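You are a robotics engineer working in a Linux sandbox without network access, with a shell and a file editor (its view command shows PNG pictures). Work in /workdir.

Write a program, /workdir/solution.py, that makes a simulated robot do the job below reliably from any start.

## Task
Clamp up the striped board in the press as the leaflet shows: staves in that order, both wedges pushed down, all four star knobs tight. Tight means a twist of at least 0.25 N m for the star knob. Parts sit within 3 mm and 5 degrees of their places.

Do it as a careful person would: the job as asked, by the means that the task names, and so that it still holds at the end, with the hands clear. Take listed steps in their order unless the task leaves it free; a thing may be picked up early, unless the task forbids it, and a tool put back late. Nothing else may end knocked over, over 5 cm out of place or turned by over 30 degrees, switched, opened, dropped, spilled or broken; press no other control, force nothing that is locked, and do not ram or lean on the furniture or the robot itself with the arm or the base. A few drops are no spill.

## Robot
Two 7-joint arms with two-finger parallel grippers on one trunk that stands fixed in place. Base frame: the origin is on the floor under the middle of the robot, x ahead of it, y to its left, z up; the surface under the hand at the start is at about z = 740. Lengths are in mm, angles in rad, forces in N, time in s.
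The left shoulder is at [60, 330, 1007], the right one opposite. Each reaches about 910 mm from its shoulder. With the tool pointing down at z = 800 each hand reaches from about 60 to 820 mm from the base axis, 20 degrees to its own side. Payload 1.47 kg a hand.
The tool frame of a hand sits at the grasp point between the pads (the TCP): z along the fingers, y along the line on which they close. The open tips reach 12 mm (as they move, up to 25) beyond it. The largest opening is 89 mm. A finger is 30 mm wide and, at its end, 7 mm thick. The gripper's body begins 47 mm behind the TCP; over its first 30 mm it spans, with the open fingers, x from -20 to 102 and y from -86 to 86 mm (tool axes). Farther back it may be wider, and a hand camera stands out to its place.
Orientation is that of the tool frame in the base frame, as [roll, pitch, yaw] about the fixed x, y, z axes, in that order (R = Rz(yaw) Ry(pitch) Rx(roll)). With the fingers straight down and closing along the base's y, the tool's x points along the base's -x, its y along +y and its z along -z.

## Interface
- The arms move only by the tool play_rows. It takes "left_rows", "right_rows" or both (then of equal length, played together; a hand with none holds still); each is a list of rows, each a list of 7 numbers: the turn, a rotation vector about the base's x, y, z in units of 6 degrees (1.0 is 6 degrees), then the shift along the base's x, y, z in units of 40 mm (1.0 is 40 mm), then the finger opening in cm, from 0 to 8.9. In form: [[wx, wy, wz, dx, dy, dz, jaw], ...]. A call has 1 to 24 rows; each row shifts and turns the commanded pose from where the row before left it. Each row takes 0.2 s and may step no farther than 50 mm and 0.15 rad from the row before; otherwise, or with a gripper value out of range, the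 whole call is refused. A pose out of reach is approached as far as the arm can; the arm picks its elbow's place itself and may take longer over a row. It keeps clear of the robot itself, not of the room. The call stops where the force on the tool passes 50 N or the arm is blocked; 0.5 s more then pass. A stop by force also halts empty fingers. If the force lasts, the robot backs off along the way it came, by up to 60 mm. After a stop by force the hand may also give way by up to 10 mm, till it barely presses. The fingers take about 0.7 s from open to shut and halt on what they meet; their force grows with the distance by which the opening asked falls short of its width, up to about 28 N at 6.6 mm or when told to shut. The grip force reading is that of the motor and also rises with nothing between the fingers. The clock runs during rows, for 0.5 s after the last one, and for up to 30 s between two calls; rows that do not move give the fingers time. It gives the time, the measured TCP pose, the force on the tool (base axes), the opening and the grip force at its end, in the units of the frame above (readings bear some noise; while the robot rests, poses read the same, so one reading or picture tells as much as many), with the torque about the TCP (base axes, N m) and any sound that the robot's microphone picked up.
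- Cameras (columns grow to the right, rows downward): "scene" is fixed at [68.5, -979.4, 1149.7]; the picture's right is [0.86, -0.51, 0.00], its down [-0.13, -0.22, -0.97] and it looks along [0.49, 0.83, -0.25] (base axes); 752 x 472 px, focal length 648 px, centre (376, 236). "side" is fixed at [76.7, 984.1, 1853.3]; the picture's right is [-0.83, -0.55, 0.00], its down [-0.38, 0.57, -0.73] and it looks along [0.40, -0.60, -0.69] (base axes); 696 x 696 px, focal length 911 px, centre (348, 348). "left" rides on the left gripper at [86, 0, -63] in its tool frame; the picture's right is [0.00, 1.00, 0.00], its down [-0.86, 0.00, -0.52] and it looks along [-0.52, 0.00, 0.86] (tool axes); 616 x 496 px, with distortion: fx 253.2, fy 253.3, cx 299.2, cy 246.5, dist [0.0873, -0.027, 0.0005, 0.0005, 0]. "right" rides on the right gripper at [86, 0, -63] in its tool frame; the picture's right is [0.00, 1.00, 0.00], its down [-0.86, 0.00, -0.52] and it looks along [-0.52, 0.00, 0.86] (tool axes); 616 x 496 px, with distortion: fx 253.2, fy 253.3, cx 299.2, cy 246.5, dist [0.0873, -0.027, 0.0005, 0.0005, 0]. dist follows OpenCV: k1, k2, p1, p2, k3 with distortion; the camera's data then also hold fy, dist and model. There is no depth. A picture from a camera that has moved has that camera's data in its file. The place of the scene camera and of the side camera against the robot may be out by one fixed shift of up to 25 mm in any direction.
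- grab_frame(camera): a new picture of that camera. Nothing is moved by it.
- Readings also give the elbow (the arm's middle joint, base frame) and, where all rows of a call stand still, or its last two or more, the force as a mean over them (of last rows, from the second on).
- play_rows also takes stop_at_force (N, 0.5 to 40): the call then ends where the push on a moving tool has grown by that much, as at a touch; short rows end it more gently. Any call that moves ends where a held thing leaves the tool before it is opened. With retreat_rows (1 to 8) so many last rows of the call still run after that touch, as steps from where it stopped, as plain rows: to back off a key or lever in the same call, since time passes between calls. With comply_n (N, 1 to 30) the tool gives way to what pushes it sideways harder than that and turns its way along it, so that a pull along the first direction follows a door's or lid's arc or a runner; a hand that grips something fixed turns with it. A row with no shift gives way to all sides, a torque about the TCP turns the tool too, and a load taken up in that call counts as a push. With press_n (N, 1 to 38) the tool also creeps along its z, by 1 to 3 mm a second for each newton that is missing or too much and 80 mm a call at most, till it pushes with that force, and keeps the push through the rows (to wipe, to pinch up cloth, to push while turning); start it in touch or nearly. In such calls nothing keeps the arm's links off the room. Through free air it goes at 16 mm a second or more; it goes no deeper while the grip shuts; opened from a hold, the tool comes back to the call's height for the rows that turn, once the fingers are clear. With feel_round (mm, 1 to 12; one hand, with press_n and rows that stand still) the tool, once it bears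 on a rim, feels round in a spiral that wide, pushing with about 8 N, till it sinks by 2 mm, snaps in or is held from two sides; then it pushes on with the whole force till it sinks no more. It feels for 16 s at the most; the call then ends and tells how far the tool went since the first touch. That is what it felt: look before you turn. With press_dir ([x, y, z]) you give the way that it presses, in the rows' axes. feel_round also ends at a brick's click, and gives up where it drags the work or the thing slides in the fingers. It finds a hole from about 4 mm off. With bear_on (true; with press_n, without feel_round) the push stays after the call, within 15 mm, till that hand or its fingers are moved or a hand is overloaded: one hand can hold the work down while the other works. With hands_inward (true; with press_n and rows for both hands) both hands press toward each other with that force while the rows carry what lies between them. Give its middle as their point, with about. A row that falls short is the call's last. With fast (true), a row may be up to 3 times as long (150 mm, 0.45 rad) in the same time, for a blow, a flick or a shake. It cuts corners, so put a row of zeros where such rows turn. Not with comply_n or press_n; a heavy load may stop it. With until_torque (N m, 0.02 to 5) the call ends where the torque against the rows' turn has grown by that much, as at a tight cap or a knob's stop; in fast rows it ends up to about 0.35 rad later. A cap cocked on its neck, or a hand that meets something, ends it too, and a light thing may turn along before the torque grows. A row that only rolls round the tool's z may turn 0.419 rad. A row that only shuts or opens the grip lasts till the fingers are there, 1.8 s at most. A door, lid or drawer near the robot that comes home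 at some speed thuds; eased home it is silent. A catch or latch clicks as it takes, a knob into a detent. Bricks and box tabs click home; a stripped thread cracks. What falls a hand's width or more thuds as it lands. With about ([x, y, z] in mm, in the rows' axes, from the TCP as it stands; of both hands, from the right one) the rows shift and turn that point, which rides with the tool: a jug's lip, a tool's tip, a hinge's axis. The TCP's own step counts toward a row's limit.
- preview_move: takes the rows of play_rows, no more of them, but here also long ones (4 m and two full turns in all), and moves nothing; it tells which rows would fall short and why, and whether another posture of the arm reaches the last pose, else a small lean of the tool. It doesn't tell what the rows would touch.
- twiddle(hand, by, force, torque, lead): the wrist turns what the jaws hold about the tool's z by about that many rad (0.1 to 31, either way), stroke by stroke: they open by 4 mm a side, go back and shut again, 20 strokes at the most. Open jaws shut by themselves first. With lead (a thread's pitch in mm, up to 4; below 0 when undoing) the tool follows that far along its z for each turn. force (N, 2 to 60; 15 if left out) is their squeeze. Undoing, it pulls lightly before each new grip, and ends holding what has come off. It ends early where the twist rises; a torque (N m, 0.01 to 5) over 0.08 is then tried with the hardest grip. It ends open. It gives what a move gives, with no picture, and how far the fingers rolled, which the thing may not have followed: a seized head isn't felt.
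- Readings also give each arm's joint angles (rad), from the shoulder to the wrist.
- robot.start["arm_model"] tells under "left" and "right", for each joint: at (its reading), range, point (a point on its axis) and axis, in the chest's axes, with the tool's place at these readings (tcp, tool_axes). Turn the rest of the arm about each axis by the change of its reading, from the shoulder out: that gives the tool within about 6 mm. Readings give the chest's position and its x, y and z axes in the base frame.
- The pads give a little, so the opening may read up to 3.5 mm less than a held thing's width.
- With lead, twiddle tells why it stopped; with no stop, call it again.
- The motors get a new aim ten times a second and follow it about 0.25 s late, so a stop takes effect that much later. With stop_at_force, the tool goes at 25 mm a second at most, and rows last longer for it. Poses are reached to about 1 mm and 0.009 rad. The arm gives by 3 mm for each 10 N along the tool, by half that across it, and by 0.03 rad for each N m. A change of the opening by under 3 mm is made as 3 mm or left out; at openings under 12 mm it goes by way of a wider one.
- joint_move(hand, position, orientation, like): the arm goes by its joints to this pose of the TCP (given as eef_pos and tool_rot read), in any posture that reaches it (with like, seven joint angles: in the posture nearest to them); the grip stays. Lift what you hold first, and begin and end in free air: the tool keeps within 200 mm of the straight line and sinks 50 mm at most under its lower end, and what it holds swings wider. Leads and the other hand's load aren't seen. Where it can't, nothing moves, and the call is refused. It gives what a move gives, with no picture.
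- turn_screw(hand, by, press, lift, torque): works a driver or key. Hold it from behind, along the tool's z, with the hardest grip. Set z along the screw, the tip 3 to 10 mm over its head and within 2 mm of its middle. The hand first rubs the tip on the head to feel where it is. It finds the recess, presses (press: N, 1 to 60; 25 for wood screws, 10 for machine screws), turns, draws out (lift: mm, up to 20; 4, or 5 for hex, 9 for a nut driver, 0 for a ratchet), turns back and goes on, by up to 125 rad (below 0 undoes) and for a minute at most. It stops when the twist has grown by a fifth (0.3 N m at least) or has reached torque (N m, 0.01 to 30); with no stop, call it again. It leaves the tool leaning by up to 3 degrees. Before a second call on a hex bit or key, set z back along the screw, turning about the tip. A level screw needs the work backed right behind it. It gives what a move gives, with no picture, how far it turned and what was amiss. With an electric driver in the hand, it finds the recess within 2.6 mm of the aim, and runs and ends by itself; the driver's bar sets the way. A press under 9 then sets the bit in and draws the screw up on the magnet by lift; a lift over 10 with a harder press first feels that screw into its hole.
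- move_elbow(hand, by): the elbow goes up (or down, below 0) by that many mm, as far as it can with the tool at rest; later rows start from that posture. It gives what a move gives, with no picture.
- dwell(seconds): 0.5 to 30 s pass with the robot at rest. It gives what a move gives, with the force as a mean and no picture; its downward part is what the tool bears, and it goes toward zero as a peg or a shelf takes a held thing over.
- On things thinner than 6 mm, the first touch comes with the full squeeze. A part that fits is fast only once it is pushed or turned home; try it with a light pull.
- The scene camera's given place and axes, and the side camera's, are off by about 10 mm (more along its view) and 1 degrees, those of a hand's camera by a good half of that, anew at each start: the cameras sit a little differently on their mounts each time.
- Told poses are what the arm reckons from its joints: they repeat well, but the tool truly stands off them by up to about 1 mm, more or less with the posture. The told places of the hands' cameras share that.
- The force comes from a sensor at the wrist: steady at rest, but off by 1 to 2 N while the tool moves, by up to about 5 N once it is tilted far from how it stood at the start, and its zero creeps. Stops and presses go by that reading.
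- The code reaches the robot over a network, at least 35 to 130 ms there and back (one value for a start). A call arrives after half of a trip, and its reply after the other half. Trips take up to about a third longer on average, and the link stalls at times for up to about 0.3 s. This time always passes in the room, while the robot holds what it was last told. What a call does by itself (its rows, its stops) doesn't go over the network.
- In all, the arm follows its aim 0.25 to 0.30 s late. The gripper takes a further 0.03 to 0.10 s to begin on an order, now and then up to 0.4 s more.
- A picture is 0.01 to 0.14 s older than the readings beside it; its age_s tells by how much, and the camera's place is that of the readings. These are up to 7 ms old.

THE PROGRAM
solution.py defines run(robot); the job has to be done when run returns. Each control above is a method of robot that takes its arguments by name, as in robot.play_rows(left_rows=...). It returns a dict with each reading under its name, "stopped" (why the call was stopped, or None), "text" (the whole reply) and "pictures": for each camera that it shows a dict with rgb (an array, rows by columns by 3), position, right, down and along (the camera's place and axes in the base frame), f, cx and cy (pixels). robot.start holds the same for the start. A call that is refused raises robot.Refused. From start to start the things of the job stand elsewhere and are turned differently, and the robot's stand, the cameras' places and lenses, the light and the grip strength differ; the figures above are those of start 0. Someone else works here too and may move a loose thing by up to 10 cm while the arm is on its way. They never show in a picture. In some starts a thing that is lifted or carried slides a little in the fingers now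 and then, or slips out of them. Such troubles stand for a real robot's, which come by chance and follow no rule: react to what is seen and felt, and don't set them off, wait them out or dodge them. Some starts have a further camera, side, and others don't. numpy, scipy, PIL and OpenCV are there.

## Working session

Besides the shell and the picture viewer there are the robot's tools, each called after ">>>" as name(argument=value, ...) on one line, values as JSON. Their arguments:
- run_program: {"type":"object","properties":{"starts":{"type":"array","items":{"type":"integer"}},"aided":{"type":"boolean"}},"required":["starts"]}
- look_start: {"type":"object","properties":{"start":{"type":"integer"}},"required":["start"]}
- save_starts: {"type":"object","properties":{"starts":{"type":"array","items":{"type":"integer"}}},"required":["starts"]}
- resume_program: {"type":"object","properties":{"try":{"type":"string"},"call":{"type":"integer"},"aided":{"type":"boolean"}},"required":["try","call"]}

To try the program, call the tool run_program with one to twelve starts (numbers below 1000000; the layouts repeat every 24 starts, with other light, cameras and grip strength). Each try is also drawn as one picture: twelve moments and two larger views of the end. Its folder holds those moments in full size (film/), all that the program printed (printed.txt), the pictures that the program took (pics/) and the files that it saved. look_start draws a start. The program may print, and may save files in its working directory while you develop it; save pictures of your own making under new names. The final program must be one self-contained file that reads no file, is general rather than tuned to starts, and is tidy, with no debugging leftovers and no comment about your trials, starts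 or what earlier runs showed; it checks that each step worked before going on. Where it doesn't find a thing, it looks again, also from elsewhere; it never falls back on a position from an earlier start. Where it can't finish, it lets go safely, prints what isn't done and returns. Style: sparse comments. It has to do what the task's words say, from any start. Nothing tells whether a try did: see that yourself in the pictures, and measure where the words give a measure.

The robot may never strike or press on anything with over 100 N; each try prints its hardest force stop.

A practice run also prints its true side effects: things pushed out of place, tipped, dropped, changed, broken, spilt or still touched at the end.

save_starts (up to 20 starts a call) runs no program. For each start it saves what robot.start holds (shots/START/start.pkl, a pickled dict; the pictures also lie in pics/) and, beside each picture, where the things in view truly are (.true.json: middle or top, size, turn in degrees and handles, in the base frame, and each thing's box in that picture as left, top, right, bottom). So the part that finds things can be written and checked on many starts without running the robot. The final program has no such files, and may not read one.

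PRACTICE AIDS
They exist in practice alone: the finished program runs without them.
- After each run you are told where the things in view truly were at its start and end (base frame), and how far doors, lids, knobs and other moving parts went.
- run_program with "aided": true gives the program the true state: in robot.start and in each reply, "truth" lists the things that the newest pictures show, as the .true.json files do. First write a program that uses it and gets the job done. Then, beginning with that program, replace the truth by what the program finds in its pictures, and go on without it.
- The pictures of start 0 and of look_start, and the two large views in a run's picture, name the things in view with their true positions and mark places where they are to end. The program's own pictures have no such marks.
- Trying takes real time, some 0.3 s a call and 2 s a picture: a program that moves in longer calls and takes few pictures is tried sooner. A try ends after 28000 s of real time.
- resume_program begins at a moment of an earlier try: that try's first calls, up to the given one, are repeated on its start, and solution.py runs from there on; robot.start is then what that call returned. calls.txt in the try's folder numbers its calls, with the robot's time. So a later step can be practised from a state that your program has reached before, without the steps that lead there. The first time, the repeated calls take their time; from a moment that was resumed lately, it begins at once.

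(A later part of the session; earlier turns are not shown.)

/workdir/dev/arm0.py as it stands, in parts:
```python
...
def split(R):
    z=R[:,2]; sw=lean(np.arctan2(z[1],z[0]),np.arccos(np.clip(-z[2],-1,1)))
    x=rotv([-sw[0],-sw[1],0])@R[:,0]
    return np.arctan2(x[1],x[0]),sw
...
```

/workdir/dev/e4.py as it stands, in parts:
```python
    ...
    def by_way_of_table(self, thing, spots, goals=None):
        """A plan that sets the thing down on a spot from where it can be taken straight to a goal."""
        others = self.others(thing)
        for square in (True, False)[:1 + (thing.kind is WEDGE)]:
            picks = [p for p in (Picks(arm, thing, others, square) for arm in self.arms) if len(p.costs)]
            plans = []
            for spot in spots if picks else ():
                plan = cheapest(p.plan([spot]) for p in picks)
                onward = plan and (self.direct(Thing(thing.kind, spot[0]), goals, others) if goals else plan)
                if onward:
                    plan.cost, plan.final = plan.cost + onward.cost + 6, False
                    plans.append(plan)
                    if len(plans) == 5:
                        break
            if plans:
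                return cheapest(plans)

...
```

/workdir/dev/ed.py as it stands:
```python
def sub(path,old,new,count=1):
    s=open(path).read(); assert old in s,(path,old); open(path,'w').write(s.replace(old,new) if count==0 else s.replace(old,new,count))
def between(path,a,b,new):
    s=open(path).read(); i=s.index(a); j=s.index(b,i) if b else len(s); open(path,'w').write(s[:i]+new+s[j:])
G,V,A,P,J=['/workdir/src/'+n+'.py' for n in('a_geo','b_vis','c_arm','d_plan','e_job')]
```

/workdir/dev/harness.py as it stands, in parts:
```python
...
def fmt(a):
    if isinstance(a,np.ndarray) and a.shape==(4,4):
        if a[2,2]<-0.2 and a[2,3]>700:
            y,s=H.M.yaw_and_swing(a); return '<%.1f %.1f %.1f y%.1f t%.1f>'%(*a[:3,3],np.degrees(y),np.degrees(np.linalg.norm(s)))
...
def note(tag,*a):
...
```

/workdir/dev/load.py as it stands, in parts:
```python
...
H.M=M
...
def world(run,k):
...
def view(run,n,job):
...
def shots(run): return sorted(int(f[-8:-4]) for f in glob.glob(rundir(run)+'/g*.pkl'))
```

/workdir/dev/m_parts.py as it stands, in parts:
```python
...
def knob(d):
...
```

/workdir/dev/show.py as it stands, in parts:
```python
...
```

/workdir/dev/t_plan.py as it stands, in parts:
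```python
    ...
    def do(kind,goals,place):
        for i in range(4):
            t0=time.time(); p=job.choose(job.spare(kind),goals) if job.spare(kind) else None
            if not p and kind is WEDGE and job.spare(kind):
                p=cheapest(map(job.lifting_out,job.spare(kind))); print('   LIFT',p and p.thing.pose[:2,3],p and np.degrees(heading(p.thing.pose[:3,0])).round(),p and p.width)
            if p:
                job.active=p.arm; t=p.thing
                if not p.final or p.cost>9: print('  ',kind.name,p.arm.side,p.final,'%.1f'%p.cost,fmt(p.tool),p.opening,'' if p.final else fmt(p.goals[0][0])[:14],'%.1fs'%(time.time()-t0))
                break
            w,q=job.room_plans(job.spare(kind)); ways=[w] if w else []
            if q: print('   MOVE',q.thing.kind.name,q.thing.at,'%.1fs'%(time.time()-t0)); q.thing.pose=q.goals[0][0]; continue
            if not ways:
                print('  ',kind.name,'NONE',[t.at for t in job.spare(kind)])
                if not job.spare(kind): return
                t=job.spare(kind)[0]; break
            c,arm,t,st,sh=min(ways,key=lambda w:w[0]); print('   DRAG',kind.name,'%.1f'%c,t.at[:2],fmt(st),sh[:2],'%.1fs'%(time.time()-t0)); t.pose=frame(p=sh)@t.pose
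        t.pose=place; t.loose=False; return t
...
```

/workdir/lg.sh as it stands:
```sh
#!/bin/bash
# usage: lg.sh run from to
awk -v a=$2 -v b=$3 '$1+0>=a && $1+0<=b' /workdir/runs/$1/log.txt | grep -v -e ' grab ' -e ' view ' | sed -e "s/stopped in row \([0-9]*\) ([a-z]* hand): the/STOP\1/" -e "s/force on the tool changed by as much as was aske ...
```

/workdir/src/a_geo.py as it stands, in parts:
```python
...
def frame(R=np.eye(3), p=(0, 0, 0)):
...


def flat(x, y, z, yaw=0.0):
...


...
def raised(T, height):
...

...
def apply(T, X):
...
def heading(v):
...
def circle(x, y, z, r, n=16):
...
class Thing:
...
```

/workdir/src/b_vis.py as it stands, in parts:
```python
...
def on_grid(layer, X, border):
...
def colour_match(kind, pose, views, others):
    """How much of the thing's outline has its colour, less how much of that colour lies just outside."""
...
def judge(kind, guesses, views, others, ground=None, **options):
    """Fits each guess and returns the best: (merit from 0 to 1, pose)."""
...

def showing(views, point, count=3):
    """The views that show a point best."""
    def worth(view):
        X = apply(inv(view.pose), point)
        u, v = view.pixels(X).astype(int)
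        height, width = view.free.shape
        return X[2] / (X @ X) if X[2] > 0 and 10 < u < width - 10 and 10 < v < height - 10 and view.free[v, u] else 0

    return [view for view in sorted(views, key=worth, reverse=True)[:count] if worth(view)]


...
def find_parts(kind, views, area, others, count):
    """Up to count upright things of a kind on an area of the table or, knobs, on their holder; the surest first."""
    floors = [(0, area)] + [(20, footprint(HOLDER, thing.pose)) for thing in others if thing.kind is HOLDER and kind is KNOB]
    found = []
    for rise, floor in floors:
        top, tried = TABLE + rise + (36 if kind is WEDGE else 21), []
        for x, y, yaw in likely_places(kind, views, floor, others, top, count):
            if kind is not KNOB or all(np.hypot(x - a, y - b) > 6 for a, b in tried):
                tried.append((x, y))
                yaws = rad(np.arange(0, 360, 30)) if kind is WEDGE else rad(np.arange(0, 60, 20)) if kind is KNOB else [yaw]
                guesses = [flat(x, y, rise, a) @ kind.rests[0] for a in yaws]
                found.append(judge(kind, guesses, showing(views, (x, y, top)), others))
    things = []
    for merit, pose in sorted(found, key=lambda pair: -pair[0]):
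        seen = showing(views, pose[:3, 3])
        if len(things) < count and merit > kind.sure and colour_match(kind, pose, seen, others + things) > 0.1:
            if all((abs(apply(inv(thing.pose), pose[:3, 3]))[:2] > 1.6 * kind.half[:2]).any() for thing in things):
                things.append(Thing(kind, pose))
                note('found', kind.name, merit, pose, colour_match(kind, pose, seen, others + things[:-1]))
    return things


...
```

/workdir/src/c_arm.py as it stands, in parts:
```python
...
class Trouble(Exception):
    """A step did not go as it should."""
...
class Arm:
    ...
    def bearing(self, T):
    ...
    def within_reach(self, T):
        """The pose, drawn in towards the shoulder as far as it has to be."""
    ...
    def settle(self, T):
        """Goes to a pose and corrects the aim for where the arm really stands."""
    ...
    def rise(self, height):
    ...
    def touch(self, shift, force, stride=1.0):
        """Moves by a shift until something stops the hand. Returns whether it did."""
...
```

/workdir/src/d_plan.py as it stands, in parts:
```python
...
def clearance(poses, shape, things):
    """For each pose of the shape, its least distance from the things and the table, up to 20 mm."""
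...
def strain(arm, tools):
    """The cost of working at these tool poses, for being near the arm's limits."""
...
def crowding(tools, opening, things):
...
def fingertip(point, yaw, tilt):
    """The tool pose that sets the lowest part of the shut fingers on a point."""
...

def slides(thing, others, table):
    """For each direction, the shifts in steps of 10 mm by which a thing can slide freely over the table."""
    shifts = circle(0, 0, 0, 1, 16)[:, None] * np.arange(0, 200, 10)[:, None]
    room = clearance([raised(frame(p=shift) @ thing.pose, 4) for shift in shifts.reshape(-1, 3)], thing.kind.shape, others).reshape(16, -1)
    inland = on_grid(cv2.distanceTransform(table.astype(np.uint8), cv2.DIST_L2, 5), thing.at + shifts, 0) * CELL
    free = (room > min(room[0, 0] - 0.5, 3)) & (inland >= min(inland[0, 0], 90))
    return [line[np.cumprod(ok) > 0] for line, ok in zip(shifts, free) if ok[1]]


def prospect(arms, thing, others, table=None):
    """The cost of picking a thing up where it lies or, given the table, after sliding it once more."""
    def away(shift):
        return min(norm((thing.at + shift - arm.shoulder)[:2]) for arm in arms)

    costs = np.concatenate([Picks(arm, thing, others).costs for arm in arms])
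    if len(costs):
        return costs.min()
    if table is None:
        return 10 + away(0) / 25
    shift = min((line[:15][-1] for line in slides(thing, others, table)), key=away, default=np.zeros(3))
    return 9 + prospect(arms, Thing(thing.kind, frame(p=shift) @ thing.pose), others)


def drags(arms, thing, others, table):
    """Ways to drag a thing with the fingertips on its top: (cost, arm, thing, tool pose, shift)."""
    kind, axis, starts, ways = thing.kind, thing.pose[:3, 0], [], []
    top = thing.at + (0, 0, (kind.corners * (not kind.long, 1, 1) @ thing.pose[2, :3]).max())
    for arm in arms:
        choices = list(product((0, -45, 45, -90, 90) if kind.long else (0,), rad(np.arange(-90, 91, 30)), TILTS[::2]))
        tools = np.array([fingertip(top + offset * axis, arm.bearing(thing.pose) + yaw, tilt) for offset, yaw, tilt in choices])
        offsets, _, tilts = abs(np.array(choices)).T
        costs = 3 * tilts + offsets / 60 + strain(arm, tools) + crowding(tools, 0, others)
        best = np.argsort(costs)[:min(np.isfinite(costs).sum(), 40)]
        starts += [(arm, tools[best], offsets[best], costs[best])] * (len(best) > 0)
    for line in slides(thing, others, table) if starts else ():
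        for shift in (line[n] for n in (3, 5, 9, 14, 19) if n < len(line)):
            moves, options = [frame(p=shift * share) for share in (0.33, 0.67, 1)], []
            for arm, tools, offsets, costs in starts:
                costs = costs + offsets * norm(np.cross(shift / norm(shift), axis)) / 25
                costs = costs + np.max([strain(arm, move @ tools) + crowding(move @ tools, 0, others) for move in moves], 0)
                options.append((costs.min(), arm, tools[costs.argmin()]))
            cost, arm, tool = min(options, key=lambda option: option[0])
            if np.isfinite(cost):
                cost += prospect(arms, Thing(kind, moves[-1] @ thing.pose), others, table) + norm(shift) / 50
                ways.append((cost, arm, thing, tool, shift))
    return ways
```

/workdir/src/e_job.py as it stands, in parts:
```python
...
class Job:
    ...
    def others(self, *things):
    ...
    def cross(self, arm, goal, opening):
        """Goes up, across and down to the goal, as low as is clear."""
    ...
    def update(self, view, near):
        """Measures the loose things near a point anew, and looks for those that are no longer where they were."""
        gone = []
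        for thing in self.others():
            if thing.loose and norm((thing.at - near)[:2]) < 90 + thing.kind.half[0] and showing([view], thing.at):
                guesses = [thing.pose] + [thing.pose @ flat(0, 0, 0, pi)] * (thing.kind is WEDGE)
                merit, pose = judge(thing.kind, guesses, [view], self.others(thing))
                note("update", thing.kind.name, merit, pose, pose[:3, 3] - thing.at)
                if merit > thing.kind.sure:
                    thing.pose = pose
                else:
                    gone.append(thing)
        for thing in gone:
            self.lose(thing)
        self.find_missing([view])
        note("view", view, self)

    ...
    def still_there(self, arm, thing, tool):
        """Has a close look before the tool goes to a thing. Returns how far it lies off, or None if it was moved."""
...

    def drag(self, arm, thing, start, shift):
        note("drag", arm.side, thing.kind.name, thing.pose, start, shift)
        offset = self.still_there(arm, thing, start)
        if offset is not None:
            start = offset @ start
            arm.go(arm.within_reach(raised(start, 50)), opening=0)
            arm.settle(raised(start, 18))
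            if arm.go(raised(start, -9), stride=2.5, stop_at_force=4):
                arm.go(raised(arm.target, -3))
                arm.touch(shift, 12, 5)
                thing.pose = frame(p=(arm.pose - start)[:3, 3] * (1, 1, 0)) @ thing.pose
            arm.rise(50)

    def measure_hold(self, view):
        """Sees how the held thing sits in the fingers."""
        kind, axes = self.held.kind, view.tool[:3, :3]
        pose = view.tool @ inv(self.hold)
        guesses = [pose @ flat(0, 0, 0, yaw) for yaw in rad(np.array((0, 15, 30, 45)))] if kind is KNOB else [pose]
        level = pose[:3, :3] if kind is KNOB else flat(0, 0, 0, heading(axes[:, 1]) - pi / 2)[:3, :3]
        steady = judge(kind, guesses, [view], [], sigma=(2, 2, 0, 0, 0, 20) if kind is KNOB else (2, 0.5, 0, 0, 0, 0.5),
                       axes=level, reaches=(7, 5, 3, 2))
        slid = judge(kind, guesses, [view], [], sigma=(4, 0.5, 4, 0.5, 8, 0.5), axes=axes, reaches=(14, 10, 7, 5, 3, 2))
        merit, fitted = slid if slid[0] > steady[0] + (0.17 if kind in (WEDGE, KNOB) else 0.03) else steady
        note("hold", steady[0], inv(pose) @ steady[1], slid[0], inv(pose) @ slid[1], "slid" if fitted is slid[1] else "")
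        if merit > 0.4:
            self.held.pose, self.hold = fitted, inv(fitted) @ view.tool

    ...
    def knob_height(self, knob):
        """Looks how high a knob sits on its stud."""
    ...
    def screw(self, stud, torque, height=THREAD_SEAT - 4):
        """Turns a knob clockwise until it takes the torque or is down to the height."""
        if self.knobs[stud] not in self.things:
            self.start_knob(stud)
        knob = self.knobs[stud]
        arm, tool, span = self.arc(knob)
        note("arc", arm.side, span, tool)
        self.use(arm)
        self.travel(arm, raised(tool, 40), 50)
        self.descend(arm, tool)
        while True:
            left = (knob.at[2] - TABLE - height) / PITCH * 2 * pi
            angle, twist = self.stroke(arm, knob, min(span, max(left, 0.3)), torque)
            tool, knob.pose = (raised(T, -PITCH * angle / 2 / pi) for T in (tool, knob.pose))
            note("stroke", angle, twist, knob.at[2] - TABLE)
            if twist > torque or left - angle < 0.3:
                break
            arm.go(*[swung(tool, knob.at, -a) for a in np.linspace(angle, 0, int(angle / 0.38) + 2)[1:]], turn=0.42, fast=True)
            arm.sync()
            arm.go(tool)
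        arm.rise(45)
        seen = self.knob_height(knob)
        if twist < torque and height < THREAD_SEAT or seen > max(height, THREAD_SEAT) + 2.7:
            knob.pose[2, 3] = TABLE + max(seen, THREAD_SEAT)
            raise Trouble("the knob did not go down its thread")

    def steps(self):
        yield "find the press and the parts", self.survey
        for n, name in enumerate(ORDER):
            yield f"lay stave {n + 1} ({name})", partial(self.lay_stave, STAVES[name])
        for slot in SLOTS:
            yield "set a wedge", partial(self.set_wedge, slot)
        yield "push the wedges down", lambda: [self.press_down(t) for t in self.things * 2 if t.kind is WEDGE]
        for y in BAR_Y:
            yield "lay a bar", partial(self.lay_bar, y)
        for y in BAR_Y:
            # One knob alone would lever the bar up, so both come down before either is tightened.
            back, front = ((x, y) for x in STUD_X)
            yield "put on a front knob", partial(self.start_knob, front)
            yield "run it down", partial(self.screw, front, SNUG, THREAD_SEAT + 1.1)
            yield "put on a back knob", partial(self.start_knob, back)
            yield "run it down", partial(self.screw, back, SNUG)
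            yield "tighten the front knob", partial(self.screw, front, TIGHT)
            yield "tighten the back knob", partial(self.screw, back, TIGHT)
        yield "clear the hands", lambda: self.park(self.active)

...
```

View /workdir/tmp/a.png

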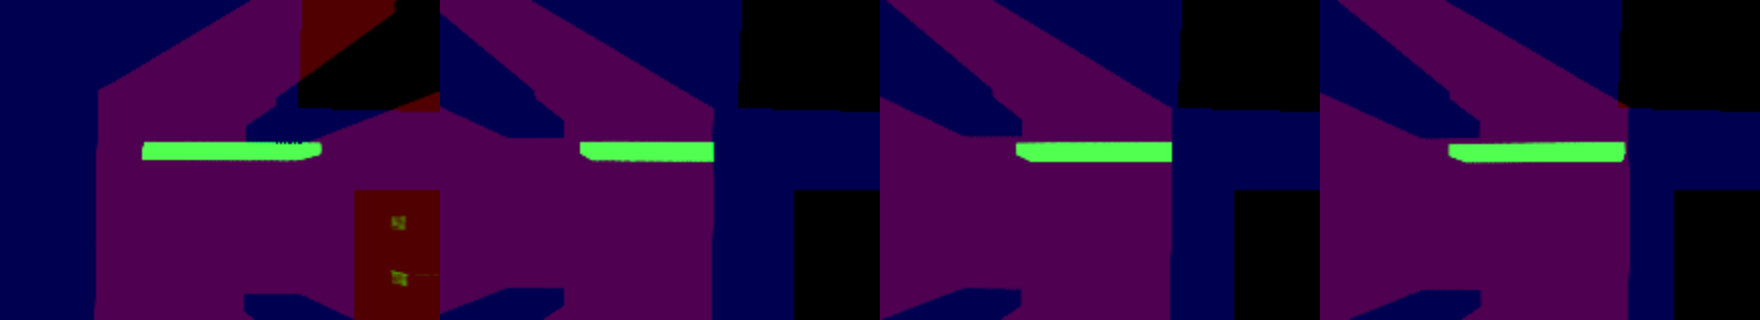

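```bash
cd /workdir; ./lg.sh 022_start166 118 131 | cut -c1-150 | grep -v -e settle -e travel; ./lg.sh 022_start157 455 560 | grep -e hold -e 'local' -e lower -e gap -e plan -e 'update bar' -e confirm -e located | cut -c1-150; cd dev; python - <<'E'
from load import *
for r,k,ns,name in (('022_start166',3,(121,122,130),'padauk'),('022_start157',12,range(455,545),'bar')):
  j=world(r,k)
  for n in ns:
    if n in shots(r):
        v=view(r,n,j); print(n,fmt(v.tool),[(t['centre'],t['yaw'],t.get('tilt')) for t in v.truth if name in t['name']])
E
python show.py 022_start166 130; cp ../tmp/a.png ../tmp/b1.png; python show.py 022_start146 156; cp ../tmp/a.png ../tmp/b2.png;  python show.py 022_start163 68; python -c "
import cv2,numpy as np
cv2.imwrite('../tmp/a.png',np.hstack([cv2.imread('../tmp/'+f+'.png') for f in('b1','b2','a')]))"
```

```text
 118 191.9 . l 1 <561.9 457.3 865.4 y92.0 t0.1> F [ 0.2 0.1 -0.2] T -0.02 0.03 0.01 g 88.8 
 119 191.9 update walnut 0.92 <620.7 417.2 751.0 | 0.0 0.0 86.6> [1. 0.7 0. ]
 119 191.9 update padauk 0.96 <563.4 432.5 751.0 | 0.0 0.0 92.1> [0.6 0.2 0. ]
 119 191.9 update padauk 0.97 <472.0 458.0 751.0 | 0.0 0.0 98.9> [-0.1 0.9 0. ]
 120 193.7 . l 2 <562.6 457.5 818.9 y92.0 t0.2> F [0.2 0.1 0.2] T -0.02 0.05 0.00 g 38.3 
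 121 194.7 . l 2 <562.9 457.7 803.0 y92.0 t0.2> F [0.5 0.4 0.1] T -0.06 0.08 0.01 g 38.3 
 122 195.5 . l 1 <561.5 457.1 802.2 y92.1 t0.5> F [0.3 0. 0. ] T -0.02 0.05 0.00 g 38.3 
 123 196.3 . l 1 <562.5 457.3 803.3 y92.0 t0.2> F [ 0.4 -0.2 -0.1] T 0.01 0.07 0.00 g 38.3 
 124 198.3 . l 7 <562.5 456.9 768.4 y92.1 t0.3> F [0.1 0.2 0. ] T -0.04 0.01 0.00 g 38.3 {'saf': 6} 
 125 199.5 . l 1 <562.5 456.9 768.5 y92.1 t0.2> F [ 0.1 0.3 -0.1] T -0.06 0.02 -0.03 g 15.9 
 125 199.5 gap 15.90 16.00
 126 200.7 . l 3 <561.4 456.9 798.3 y92.0 t0.2> F [ 0.1 0.2 -0.9] T -0.02 0.03 0.01 g 15.9 
 127 201.5 . l 1 <561.2 457.2 822.1 y92.1 t0.3> F [ 0.1 -0.1 -0.5] T 0.02 0.01 -0.01 g 15.9 
 128 204.0 . l 9 <646.1 173.9 822.0 y90.1 t0.3> F [ 0.1 0.1 -0.8] T -0.01 0.02 0.00 g 15.9 
 129 204.8 . l 1 <646.1 174.3 822.1 y90.1 t0.3> F [ 0.3 0.1 -0.9] T -0.02 0.04 0.00 g 15.9 
 130 204.8 hold 0.78 <-0.8 -0.6 -0.0 | 0.0 -0.0 0.5> 0.84 <1.2 -0.7 1.0 | 0.0 0.4 0.6> slid
 130 204.8 local press 0.71 457.80 <0.1 0.5 0.0 | 0.0 0.0 0.2>
 131 205.8 . l 1 <646.2 173.6 811.9 y89.6 t0.2> F [ 0.2 0.1 -0.3] T -0.02 0.02 -0.01 g 15.9 
 455 743.2 plan right bar True 3.85 <727.2 -476.5 751.0 | 0.0 0.0 84.6> <726.3 -486.5 772.9 y-95.4 t25.0> 52.00 <647.6 145.6 791.0 | 0.0 0.0 0.0>
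 459 748.6 update holder 0.69 <652.4 -298.5 750.0 | 0.0 0.0 1.8> [0.4 1. 0. ]
 459 748.6 update bar 0.00 <727.2 -476.5 751.0 | 0.0 0.0 84.6> [0. 0. 0.]
 459 748.6 plan right bar True 3.85 <732.5 -465.3 751.0 | 0.0 0.0 94.8> <733.3 -475.3 772.9 y-85.2 t25.0> 52.00 <647.6 145.6 791.0 | 0.0 0.0 0.0>
 462 751.7 update holder 0.78 <652.4 -298.5 750.0 | 0.0 0.0 1.9> [-0.1 0. 0. ]
 462 751.7 update bar 0.80 <732.4 -465.4 751.0 | 0.0 0.0 94.8> [-0.1 -0.1 0. ]
 467 758.6 gap 30.00 30.00
 472 766.8 hold 0.70 <-0.2 -0.1 -0.0 | 0.0 -0.0 -0.1> 0.72 <0.5 -0.0 0.8 | 0.0 0.4 -0.2> 
 472 766.8 local press 0.89 91.65 <-0.6 -0.3 0.0 | 0.0 0.0 -0.1>
 477 772.4 lower [ 0.6 0.3 36.1]
 480 776.1 lower [-0.2 -0.2 36.3]
 485 781.7 lower [ 0.5 0.4 36. ]
 489 786.3 lower [-0.1 0.2 36.2]
 493 790.9 lower [ 0.7 0.4 36.1]
 497 795.7 lower [ 0.4 0.2 36.1]
 500 799.5 lower [ 0.3 0.6 36.2]
 505 805.2 lower [ 0.6 -0.1 36. ]
 509 809.9 lower [ 0.3 0.3 35.9]
 515 816.5 lower [ 0.7 -0.1 35.9]
 519 821.2 lower [ 0.4 0.4 35.9]
 523 825.9 lower [ 0.6 -0.1 35.9]
 527 830.6 lower [ 0.8 0.6 35.7]
 532 837.7 hold 0.69 <0.2 -0.1 -0.0 | 0.0 -0.0 0.1> 0.73 <1.0 0.1 1.2 | -0.0 0.1 0.0> slid
 532 837.7 local press 0.75 271.36 <0.5 -0.6 0.0 | 0.0 0.0 -0.1>
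 538 845.9 lower [0.7 0. 3. ]
 550 859.8 located bar 0.95 <431.3 42.9 751.9 | 0.0 0.0 89.9>
 550 859.8 plan left bar True 2.00 <431.3 42.9 751.9 | 0.0 0.0 89.9> <431.3 18.9 769.8 y-90.1 t0.0> 52.00 <647.6 145.6 791.0 | 0.0 0.0 0.0>
 555 874.5 update bar 0.87 <430.9 42.5 751.9 | 0.0 0.0 90.2> [-0.4 -0.4 0. ]
 560 880.6 gap 30.00 30.00
130 <646.6 173.7 822.1 y90.1 t0.3> [([646.0, 150.0, 801.0], 90.0, 3), ([472.0, 458.0, 751.0], -81.0, 0)]
459 <726.6 -471.9 866.4 y-95.5 t25.3> [([733.0, -477.0, 751.0], 5.0, 0), ([648.0, -44.0, 791.0], -90.0, 0)]
462 <731.3 -460.8 866.5 y-85.4 t25.3> [([733.0, -477.0, 751.0], 5.0, 0), ([648.0, -44.0, 791.0], -90.0, 0)]
472 <657.2 145.1 861.7 y-0.0 t25.0> [([659.0, 144.0, 840.0], 90.0, 0), ([648.0, -44.0, 791.0], -90.0, 0)]
532 <429.2 40.5 832.9 y90.5 t24.4> [([429.0, 41.0, 812.0], -180.0, 1), ([648.0, -44.0, 791.0], -90.0, 0)]
544 <401.4 2.2 910.1 y114.4 t14.7> [([431.0, 42.0, 751.0], -180.0, 0), ([648.0, -44.0, 791.0], -90.0, 0)]
```

View /workdir/tmp/a.png

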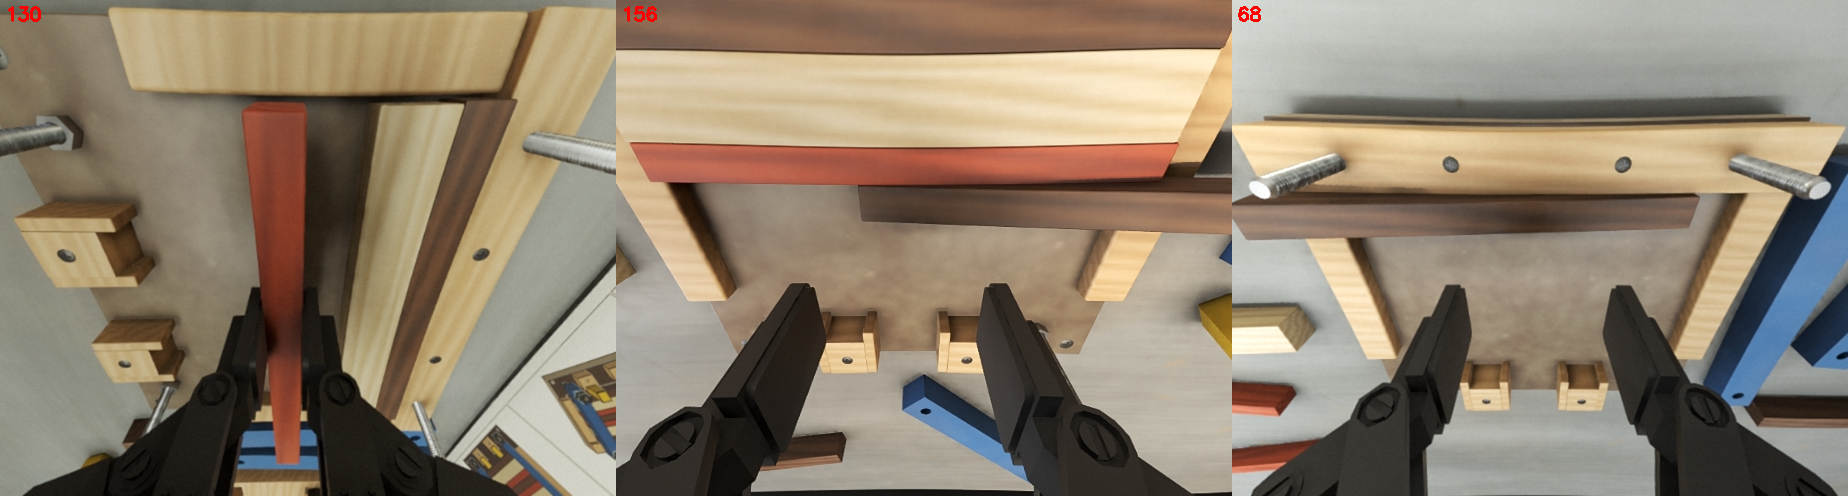

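```bash
cd /workdir; ./lg.sh 022_start146 120 156 | grep -e hold -e lower -e gap -e plan -e 'update wal' -e 'found wal' -e confirm -e located | cut -c1-130; ./lg.sh 022_start163 0 68 | grep -e hold -e lower -e gap -e plan -e 'update wal' -e 'found wal' -e confirm -e located | cut -c1-130;  ./lg.sh 022_start151 150 175 | grep -e plan -e 'update pad' -e 'found pad' -e located | cut -c1-130; ./lg.sh 022_start157 240 270 | grep -e plan -e gap -e 'update wal' -e 'found wal' -e located | cut -c1-130; ./lg.sh 022_start166 60 95 | grep -e plan -e gap -e 'update ash' -e 'found ash' -e located | cut -c1-130; grep -h 'found walnut' runs/022_start146/log.txt | head -4
```

```text
 127 212.7 confirm padauk 0.83 0.86 [-0.1 -1.5 1.1] 0.01
 127 212.7 plan left walnut True 1.90 <399.2 -178.7 751.0 | 0.0 0.0 5.0> <423.1 -176.6 769.0 y5.0 t0.0> 40.00 <646.5 50.0 769.0 | 
 131 217.8 update walnut 0.91 <398.2 -178.3 751.0 | 0.0 0.0 5.4> [-1. 0.3 0. ]
 136 224.9 gap 18.10 18.00
 141 231.7 hold 0.26 <0.1 -0.6 -0.0 | 0.0 -0.0 0.2> 0.30 <0.0 -0.0 -0.2 | -0.0 -3.3 0.1> slid
 144 237.3 lower [0.2 0.3 0. ]
 156 254.5 confirm walnut 0.37 0.38 [0.1 0.4 1. ] 0.00
 34 59.6 found holder 0.79 <665.8 -230.6 750.0 | 0.0 0.0 2.1> 0.57
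 34 59.6 found walnut 0.90 <480.7 -191.8 751.0 | 0.0 0.0 90.0> 0.87
 34 59.6 found walnut 0.90 <766.4 448.0 751.0 | 0.0 0.0 69.7> 0.80
 34 59.6 found walnut 0.75 <665.9 464.2 751.0 | 0.0 0.0 87.2> 0.67
 34 59.6 plan left walnut True 2.70 <665.9 464.2 751.0 | 0.0 0.0 87.2> <664.7 440.2 769.0 y-92.8 t0.0> 40.00 <710.5 150.0 769.0 | 
 40 83.2 update walnut 0.96 <767.7 447.6 751.0 | 0.0 0.0 69.7> [ 1.3 -0.4 0. ]
 40 83.2 update walnut 0.71 <666.2 464.6 751.0 | 0.0 0.0 87.2> [0.3 0.4 0. ]
 45 89.4 gap 18.00 18.00
 51 97.3 hold 0.59 <0.7 -0.0 -0.0 | -0.0 -0.0 -0.2> 0.61 <0.7 0.1 -0.4 | -0.0 -0.3 -0.2> 
 55 103.3 lower [ 0.2 -0.2 3.2]
 68 120.9 confirm walnut 0.33 0.31 [ 1.3 -0.1 -0.8] 0.00
 153 239.5 plan left padauk True 1.90 <411.3 279.7 751.0 | 0.0 0.0 112.4> <420.5 257.5 768.9 y-67.6 t0.0> 38.00 <629.9 50.6 769.0 
 157 245.9 update padauk 0.94 <412.6 279.6 751.0 | 0.0 0.0 112.3> [ 1.2 -0.1 0. ]
 173 264.1 located padauk 0.96 <358.2 349.5 751.4 y112.6 t0.0>
 173 264.1 plan left padauk True 1.90 <358.2 349.5 751.4 y112.6 t0.0> <367.5 327.4 769.3 y-67.4 t0.0> 38.00 <629.9 50.6 769.0 | 0.
 244 396.3 plan left walnut True 8.22 <351.9 -163.6 751.0 | 0.0 0.0 142.3> <350.1 -162.2 781.2 y-37.7 t20.0> 40.00 <582.6 50.5 769
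 248 401.3 update walnut 0.87 <351.7 -164.9 751.0 | 0.0 0.0 142.5> [-0.2 -1.3 0. ]
 254 409.1 gap 0.00 18.00
 266 424.2 located walnut 0.96 <424.8 -169.4 751.7 y-36.6 t0.0>
 266 424.2 plan left walnut True 8.22 <424.8 -169.4 751.7 y-36.6 t0.0> <423.0 -168.1 781.9 y-36.6 t20.0> 40.00 <582.6 50.5 769.0 |
 269 431.8 update walnut 0.90 <424.0 -170.2 751.7 y-36.7 t0.0> [-0.8 -0.8 0. ]
 66 116.6 plan left ash True 4.37 <838.9 501.6 751.0 | 0.0 0.0 16.3> <832.6 499.8 773.1 y16.3 t30.0> 52.00 <686.7 150.2 769.0 | 0.
 70 121.8 update ash 0.96 <838.1 501.8 751.0 | 0.0 0.0 16.4> [-0.8 0.2 0. ]
 75 128.0 gap 0.00 30.00
 87 143.2 located ash 0.96 <895.3 452.8 751.3 | 0.0 0.0 -170.0>
 87 143.2 plan left ash True 1.90 <385.1 257.3 751.0 | 0.0 0.0 87.9> <386.0 281.3 768.9 y87.9 t0.0> 52.00 <686.7 150.2 769.0 | 0.0
 90 151.9 update ash 0.95 <385.0 258.0 751.0 | 0.0 0.0 88.0> [-0.1 0.7 0. ]
  34   61.2 found walnut 0.92 <658.4 323.7 751.0 | 0.0 0.0 91.6> 0.88
  34   61.2 found walnut 0.91 <333.0 236.6 751.0 | 0.0 0.0 99.8> 0.88
  34   61.2 found walnut 0.90 <399.2 -178.7 751.0 | 0.0 0.0 5.0> 0.87
```

```bash
cd /workdir/dev; cat > e16.py <<'E'
from ed import *
sub(V,'''def showing(views''','''def find_ends(kind, fit, views, others, **options):
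    """A stick's long edges fit anywhere along it, so a fit (merit, pose) is tried against others further along."""
    merit, pose = fit
    if kind.long and 0.15 < merit < 0.92:
        guesses = sorted((pose @ flat(d, 0, 0) for d in range(-104, 105, 8)), key=lambda guess: -colour_match(kind, guess, views, others))
        slid = judge(kind, guesses[:5], views, others, **options)
        if slid[0] > merit + 0.04:
            return slid
    return fit


def showing(views''')
sub(V,'''                found.append(judge(kind, guesses, showing(views, (x, y, top)), others))
''','''                seen = showing(views, (x, y, top))
                found.append(find_ends(kind, judge(kind, guesses, seen, others), seen, others))
''')
sub(J,'''                merit, pose = judge(thing.kind, guesses, [view], self.others(thing))
''','''                others = self.others(thing)
                merit, pose = find_ends(thing.kind, judge(thing.kind, guesses, [view], others), [view], others)
''')
sub(J,'''        slid = judge(kind, guesses, [view], [], sigma=(4, 0.5, 4, 0.5, 8, 0.5), axes=axes, reaches=(14, 10, 7, 5, 3, 2))
''','''        loosely = dict(sigma=(4, 0.5, 4, 0.5, 8, 0.5), axes=axes, reaches=(14, 10, 7, 5, 3, 2))
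        slid = find_ends(kind, judge(kind, guesses, [view], [], **loosely), [view], [], **loosely)
''')
between(P,'def slides(','def prospect(','''def slides(thing, others, table):
    """For each direction, the shifts in steps of 10 mm by which a thing can slide freely over the table."""
    shifts = apply(flat(0, 0, 0, heading(thing.pose[:3, 0])), circle(0, 0, 0, 1, 16))[:, None] * np.arange(0, 200, 10)[:, None]
    room = clearance([raised(frame(p=shift) @ thing.pose, 4) for shift in shifts.reshape(-1, 3)], thing.kind.shape, others).reshape(16, -1)
    inland = on_grid(cv2.distanceTransform(table.astype(np.uint8), cv2.DIST_L2, 5), thing.at + shifts, 0) * CELL
    free = (room > min(room[0, 0] - 0.5, 3)) & (inland >= min(inland[0, 0], 80))
    return [line[np.cumprod(ok) > 0] for line, ok in zip(shifts, free) if ok[1]]


''')
between(P,'def drags(','','''def drags(arms, thing, others, table):
    """Ways to drag a thing with the fingertips on its top or behind it: (cost, arm, thing, tool pose, opening, shift)."""
    kind, axis, on_top, ways = thing.kind, thing.pose[:3, 0], [], []
    top = thing.at + (0, 0, (kind.corners * (not kind.long, 1, 1) @ thing.pose[2, :3]).max())
    for arm in arms:
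        choices = list(product((0, -45, 45, -90, 90) if kind.long else (0,), rad(np.arange(-90, 91, 30)), TILTS[::2]))
        tools = np.array([fingertip(top + offset * axis, arm.bearing(thing.pose) + yaw, tilt) for offset, yaw, tilt in choices])
        offsets, _, tilts = abs(np.array(choices)).T
        costs = 3 * tilts + offsets / 60 + strain(arm, tools) + crowding(tools, 0, others)
        best = np.argsort(costs)[:min(np.isfinite(costs).sum(), 40)]
        on_top += [(arm, tools[best], offsets[best], costs[best])] * (len(best) > 0)
    for line in slides(thing, others, table):
        ahead = line[1] / norm(line[1])
        across, width = norm(np.cross(ahead, axis)), abs(ahead @ thing.pose[:3, :3]) @ kind.half
        tippy = kind.long and kind.half[1] < 12
        starts = [(arm, tools, 0, costs + (offsets / 25 + 8 * tippy) * across) for arm, tools, offsets, costs in on_top]
        if kind.long and across > 0.99:
            depth, tilts = min(top[2] - TABLE - 6, 16), TILTS[2:]
            tools = np.array([fingertip(top - ahead * (width + 5 + depth * np.tan(t)) - (0, 0, depth), heading(-ahead), t) for t in tilts])
            starts += [(arm, tools, 40, 3 * tilts - 2 + strain(arm, tools) + crowding(tools, 40, others)) for arm in arms]
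        for shift in (line[n] for n in (3, 5, 9, 14, 19) if n < len(line) and starts):
            moves, options = [frame(p=shift * share) for share in (0.33, 0.67, 1)], []
            for arm, tools, opening, costs in starts:
                costs = costs + np.max([strain(arm, move @ tools) + crowding(move @ tools, opening, others) for move in moves], 0)
                options.append((costs.min(), arm, tools[costs.argmin()], opening))
            cost, arm, tool, opening = min(options, key=lambda option: option[0])
            if np.isfinite(cost):
                cost += prospect(arms, Thing(kind, moves[-1] @ thing.pose), others, table) + norm(shift) / 50
                ways.append((cost, arm, thing, tool, opening, shift))
    return ways
''')
between(J,'    def drag(self','    def measure_hold','''    def drag(self, arm, thing, start, opening, shift):
        """Shut fingers press on the thing's top; open ones go down behind it."""
        note("drag", arm.side, thing.kind.name, thing.pose, start, opening, shift)
        offset = self.still_there(arm, thing, start)
        if offset is not None:
            start = offset @ start
            arm.go(arm.within_reach(raised(start, 50)), opening=opening)
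            arm.settle(raised(start, 30 if opening else 18))
            if arm.go(raised(start, 0 if opening else -9), stride=2.5, stop_at_force=4) and not opening:
                arm.go(raised(arm.target, -3))
            arm.touch(shift * (1 + opening / 10 / norm(shift)), 12, 5)
            thing.pose = frame(p=(arm.pose - start)[:3, 3] * (1, 1, 0) - shift * opening / 10 / norm(shift)) @ thing.pose
            arm.rise(50)

''')
E
python e16.py; sed -i 's/c,arm,t,st,sh=min/c,arm,t,st,op,sh=min/; s/fmt(st),sh\[:2\]/fmt(st),op,sh[:2]/' t_plan.py; cat > t_hold.py <<'E'
"""hold measurement against the truth, for sticks"""
from load import *
K={k.name:k for k in STOCK}
for d in [d for a in sys.argv[1:] for d in sorted(glob.glob(f'/workdir/runs/{a}*'))]:
    run=os.path.basename(d); out=[]; first=False
    for l in open(d+'/log.txt'):
        w=l.split()
        if w[2]=='STEP': k=int(w[3])
        if w[2]=='plan': kind=K[w[4]]; final=w[5]=='True'
        if w[2]=='update' and 'kind' in dir() and w[3]==kind.name: pass
        if w[2]=='gap': first=True
        if w[2]=='hold' and first and kind.long and final:
            first=False; job=world(run,k); v=view(run,int(w[0]),job)
            c=min([t for t in v.truth if kind.name in t['name']],key=lambda t:norm(t['centre']-v.tool[:3,3])); c0=np.array(c['centre'])
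            P=flat(*c0,heading(v.tool[:3,1])-pi/2); errs=[]
            for dx in (0,12,-25,60):
                job.held=Thing(kind,P@flat(dx,0,0)); job.hold=inv(job.held.pose)@v.tool; job.measure_hold(v); errs.append(apply(inv(P),job.held.at)[0])
            out.append('%s%s'%(kind.name[0],'/'.join('%.0f'%e for e in errs)))
    print(run[4:],*out,flush=True)
E
(timeout 560 python t_hold.py 022_start14 022_start15 > /tmp/o1 2>&1 &  timeout 560 python t_hold.py 022_start16 > /tmp/o2 2>&1; wait); cat /tmp/o1 /tmp/o2 | sed 's/-0\b/0/g'
```

```text
start146 w0/-12/-25/-5 a0/-4/-1/100 p0/-4/-1/-6 w-1/12/-1/4 w0/0/0/0 p0/-4/-25/-5 a0/-44/-25/60 w0/-28/-25/-12 b0/-3/0/0 b0/-20/-21/-8
start149 w0/0/-1/100 a-1/2/-3/75 p0/0/0/84 w0/-1/-1/-3 p0/-1/-1/-1 a0/0/-1/60 w0/0/0/0 b0/-5/0/-5 b-1/-1/0/0
start150 w-1/100/-2/100 a0/0/0/0 p0/-2/-2/-3 w1/-2/-1/123 p0/-3/0/92 a0/0/0/80 w-1/-3/0/0 b0/-3/0/0 b0/-4/0/-4
start151 w-1/-3/-1/92 a-1/-1/-1/-3 p0/0/0/-5 w1/4/-5/84 p1/-5/-5/1 a0/-6/0/-3 w1/1/-1/-4 b-1/-6/-1/-1 b-1/-4/-1/-1
start152 w0/92/-2/100 a0/-15/0/-1 p0/0/0/0 w0/100/-1/99 p-3/-2/-1/-3 a-1/0/0/0 w0/1/1/1 b0/-4/0/60 b0/0/0/0
start157 w-1/12/-1/93 a0/-54/-25/-12 p-1/-1/-1/-1 w-1/98/-1/99 p0/0/0/0 a0/-44/-25/-20 w1/-28/1/1 b0/-22/-22/60 b1/-35/-37/-35 b0/-22/-22/60
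start159 w0/0/0/-3 a-1/-1/-1/71 p0/0/-1/0 w-1/1/-1/1 a0/0/0/2 p-1/-2/-2/-2 a0/10/-25/76 w0/0/0/-2 b0/0/-2/0 b0/-4/0/0
start161 w-1/-3/-1/-1 a0/-65/-25/0 p0/-1/-1/-1 w-1/12/-1/-1 p1/1/1/1 a0/0/0/0 w1/1/1/1 b0/-27/0/-29 b0/0/0/0
start163 w1/1/-5/-5 w1/-1/-1/-1 a0/-72/-25/0 p0/0/0/0 w0/0/0/0 p0/0/0/0 a0/0/-25/0 w-1/-2/-2/60 b0/-3/0/-3 b0/0/0/0
start165 w0/99/0/93 a0/-1/-1/75 p0/0/-1/-1 w1/12/-25/-1 p-1/-1/-1/-2 a-1/-1/-1/-1 w0/12/1/1 b0/-2/0/0 b1/1/1/1
start166 w0/11/0/76 a-1/12/-2/12 p-2/-3/-3/-3 p0/0/-1/0 w1/7/-2/83 p0/-2/0/-2 a1/0/0/0 w-1/0/0/-1 b0/-2/1/1 b-1/-1/-1/-1
start167 w0/92/-25/93 a0/0/-25/0 p0/9/-2/-2 w0/-5/0/-1 p0/-1/0/-1 a-1/-2/-1/-2 w0/0/0/60 b0/-22/0/-4 b0/1/1/1
```

```bash
cd /workdir/dev; cat ../runs/022*/log.txt | awk '$3=="plan"{k=$5} $3=="hold"{m=($4>$12?$4:$12); print k,m}' | sort -k1,1 -k2,2n | awk '{n[$1]++; if(n[$1]<=7) s[$1]=s[$1]" "$2} END{for(k in s) print k,n[k],s[k]}'; cat > t_upd.py <<'E'
"""close look before a pick against the truth, for sticks, from wrong guesses"""
from load import *
K={k.name:k for k in STOCK}; E=[]
for d in [d for a in sys.argv[1:] for d in sorted(glob.glob(f'/workdir/runs/{a}*'))]:
    run=os.path.basename(d); out=[]; kind=None
    for l in open(d+'/log.txt'):
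        w=l.split()
        if w[2]=='STEP': k=int(w[3])
        if w[2]=='plan': kind=K[w[4]]; at=np.array([float(w[7][1:]),float(w[8]),float(w[9])])
        if w[2]=='view' and kind and kind.long:
            job=world(run,k); v=view(run,int(w[0]),job)
            c=min([t for t in v.truth if kind.name in t['name']],key=lambda t:norm(t['centre']-at),default=None)
            if c and not c.get('tilt') and norm(c['centre']-at)<40:
                P=flat(*c['centre'],rad(c['yaw'])+pi/2*(c['size'][1]>c['size'][0])); P=P@flat(0,0,0,pi*(P[:3,0]@v.tool[:3,0]<0)); errs=[]
                others=[t for t in job.things if t.kind is not kind or norm(t.at-P[:3,3])>35]
                for dx in (0,12,-12,30,-30,60,-60):
                    m,p=find_ends(kind,judge(kind,[P@flat(dx,0,0)],[v],others),[v],others); errs.append(apply(inv(P),p[:3,3])[0])
                E.append(errs)
                if max(map(abs,errs))>4: out.append('%s%s:%s'%(kind.name[0],w[0],'/'.join('%d'%round(e) for e in errs)))
            kind=None
    print(run[4:],*out,flush=True)
print(len(E),(abs(np.array(E))>4).sum(0))
E
(timeout 560 python t_upd.py 022_start14 022_start15 > /tmp/o1 2>&1 &  timeout 560 python t_upd.py 022_start16 > /tmp/o2 2>&1; wait); cat /tmp/o1 /tmp/o2 | cut -c1-260
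```

```text
wedge 28  0.00 0.76 0.77 0.81 0.81 0.82 0.82
ash 25  0.68 0.68 0.74 0.75 0.75 0.75 0.77
walnut 38  0.30 0.61 0.72 0.73 0.74 0.76 0.77
knob 40  0.65 0.68 0.69 0.70 0.70 0.71 0.71
padauk 28  0.84 0.88 0.90 0.92 0.92 0.94 0.95
bar 26  0.72 0.73 0.88 0.89 0.89 0.91 0.92
start146
start149
start150
start151
start152
start157
start159
72 [0 0 0 0 0 0 0]
start161
start163
start165
start166
start167
50 [0 0 0 0 0 0 0]
```

```bash
cd /workdir/dev; cat > e17.py <<'E'
from ed import *
sub(J,'''        loosely = dict(sigma=(4, 0.5, 4, 0.5, 8, 0.5), axes=axes, reaches=(14, 10, 7, 5, 3, 2))
        slid = find_ends(kind, judge(kind, guesses, [view], [], **loosely), [view], [], **loosely)
''','''        slid = judge(kind, guesses, [view], [], sigma=(4, 0.5, 4, 0.5, 8, 0.5), axes=axes, reaches=(14, 10, 7, 5, 3, 2))
''')
sub(V,'''def find_ends(kind, fit, views, others, **options):''','''def find_ends(kind, fit, views, others):''')
sub(V,'judge(kind, guesses[:5], views, others, **options)','judge(kind, guesses[:5], views, others)')
sub(J,'''                others = self.others(thing)
                merit, pose = find_ends(thing.kind, judge(thing.kind, guesses, [view], others), [view], others)
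''','''                merit, pose = judge_on_table(thing.kind, guesses, [view], self.others(thing))
''')
sub(V,'''                seen = showing(views, (x, y, top))
                found.append(find_ends(kind, judge(kind, guesses, seen, others), seen, others))
''','''                found.append(judge_on_table(kind, guesses, showing(views, (x, y, top)), others))
''')
between(V,'def find_ends(','def showing(','''def judge_on_table(kind, guesses, views, others):
    """A stick's long edges fit anywhere along it, so its best fit is tried against others further along."""
    merit, pose = judge(kind, guesses, views, others)
    if kind.long and 0.15 < merit < 0.92:
        guesses = sorted((pose @ flat(d, 0, 0) for d in range(-104, 105, 8)), key=lambda guess: -colour_match(kind, guess, views, others))
        slid = judge(kind, guesses[:5], views, others)
        if slid[0] > merit + 0.04:
            return slid
    return merit, pose


''')
between(J,'''        seen = self.knob_height(knob)
        if twist < torque and''','    def steps(self)','''        if twist < torque or knob.at[2] - TABLE > THREAD_SEAT + 1.5:  # else it took the torque where its thread ends
            seen = self.knob_height(knob)
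            if seen > THREAD_TOP - 2 or (twist < torque and height < THREAD_SEAT):
                knob.pose[2, 3] = TABLE + np.clip(seen - 1, THREAD_SEAT, THREAD_TOP)
                raise Trouble("the knob did not go down its thread")
        knob.pose[2, 3] = TABLE + max(height, THREAD_SEAT)

''')
E
python e17.py; sed -i 's/m,p=find_ends(kind,judge(kind,\[P@flat(dx,0,0)\],\[v\],others),\[v\],others)/m,p=judge_on_table(kind,[P@flat(dx,0,0)],[v],others)/' t_upd.py; cat > t_kl.py <<'E'
"""knob lowering: tries, and where it went on against where it was first tried (press frame)"""
import sys,glob,re
import numpy as np
np.set_printoptions(precision=1,suppress=True)
for d in [d for a in sys.argv[1:] for d in sorted(glob.glob(f'/workdir/runs/{a}*'))]:
    out=[]
    for l in open(d+'/log.txt'):
        w=l.split()
        if w[2]=='STEP': k=int(w[3]); n=0; knob='put' in l
        if w[2]=='.' and w[3] in 'lr': h=w[3]; pose=w[5:10]
        if w[2]=='local': loc=l[l.index('<')+1:].split()[:2]; sup=w[4]
        if w[2]=='lower': n+=1
        if knob and (w[2]=='started' or 'onto its stud' in l): out.append('%d%s %s%s n%d%s L(%s %s)'%(k,h,pose[3].split('.')[0],pose[4].split('.')[0],n,'!'*(w[2]!='started'),*loc))
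    print(d[-3:],' | '.join(out))
E
python t_kl.py 022
```

```text
146 13r y139t0 n5 L(-0.5 0.0) | 15r y20t11 n1 L(-0.9 0.4) | 19r y159t0 n1 L(-0.7 -0.3) | 21r y40t40 n1 L(-0.6 -0.3)
149 13r y150t2 n3 L(-0.4 -0.2) | 15r y40t25 n13! L(-0.2 0.4) | 15r y40t25 n6 L(-0.8 0.1)
150 13r y139t0 n2 L(-0.1 -0.7) | 15r y60t16 n5 L(-0.7 0.1)
151 13r y140t3 n1 L(-0.3 -0.2) | 15r y30t12 n3 L(-0.8 0.4) | 19r y159t0 n1 L(-0.5 -0.4) | 21r y40t40 n3 L(-0.4 -0.3)
152 13r y140t4 n1 L(-0.3 -0.4) | 15r y50t20 n5 L(-0.6 -0.1) | 19r y69t7 n11 L(-0.4 -0.2) | 21r y38t55 n9 L(-0.5 -0.4)
157 13r y137t1 n1 L(-0.0 -0.4) | 15r y30t11 n5 L(-0.5 0.2) | 19r y159t0 n1 L(-0.8 -0.8) | 21r y39t40 n5 L(-0.6 -0.4)
159 13r y148t0 n5 L(-0.1 -0.1) | 15r y49t20 n3 L(-0.1 0.2) | 19r y70t7 n5 L(-1.1 -1.0) | 21l y60t39 n1 L(-0.1 -0.2)
161 13r y139t2 n1 L(0.1 -0.2) | 15r y29t12 n3 L(-0.9 0.2)
163 13r y148t0 n2 L(-0.5 -0.0) | 15r y40t24 n5 L(-0.6 0.6) | 19r y60t16 n5 L(-0.5 0.1) | 21l y69t29 n1 L(-0.1 -0.2)
165 13r y140t7 n1 L(-0.1 -0.0) | 15r y49t19 n1 L(-0.6 -0.2)
166 13r y150t0 n5 L(-0.5 -0.4) | 15r y50t25 n3 L(-0.6 0.1) | 19l y99t25 n3 L(0.7 0.0) | 21l y70t39 n1 L(0.1 -0.8)
167 13r y140t3 n5 L(-0.5 -0.2) | 15r y49t19 n3 L(-0.5 -0.3)
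```

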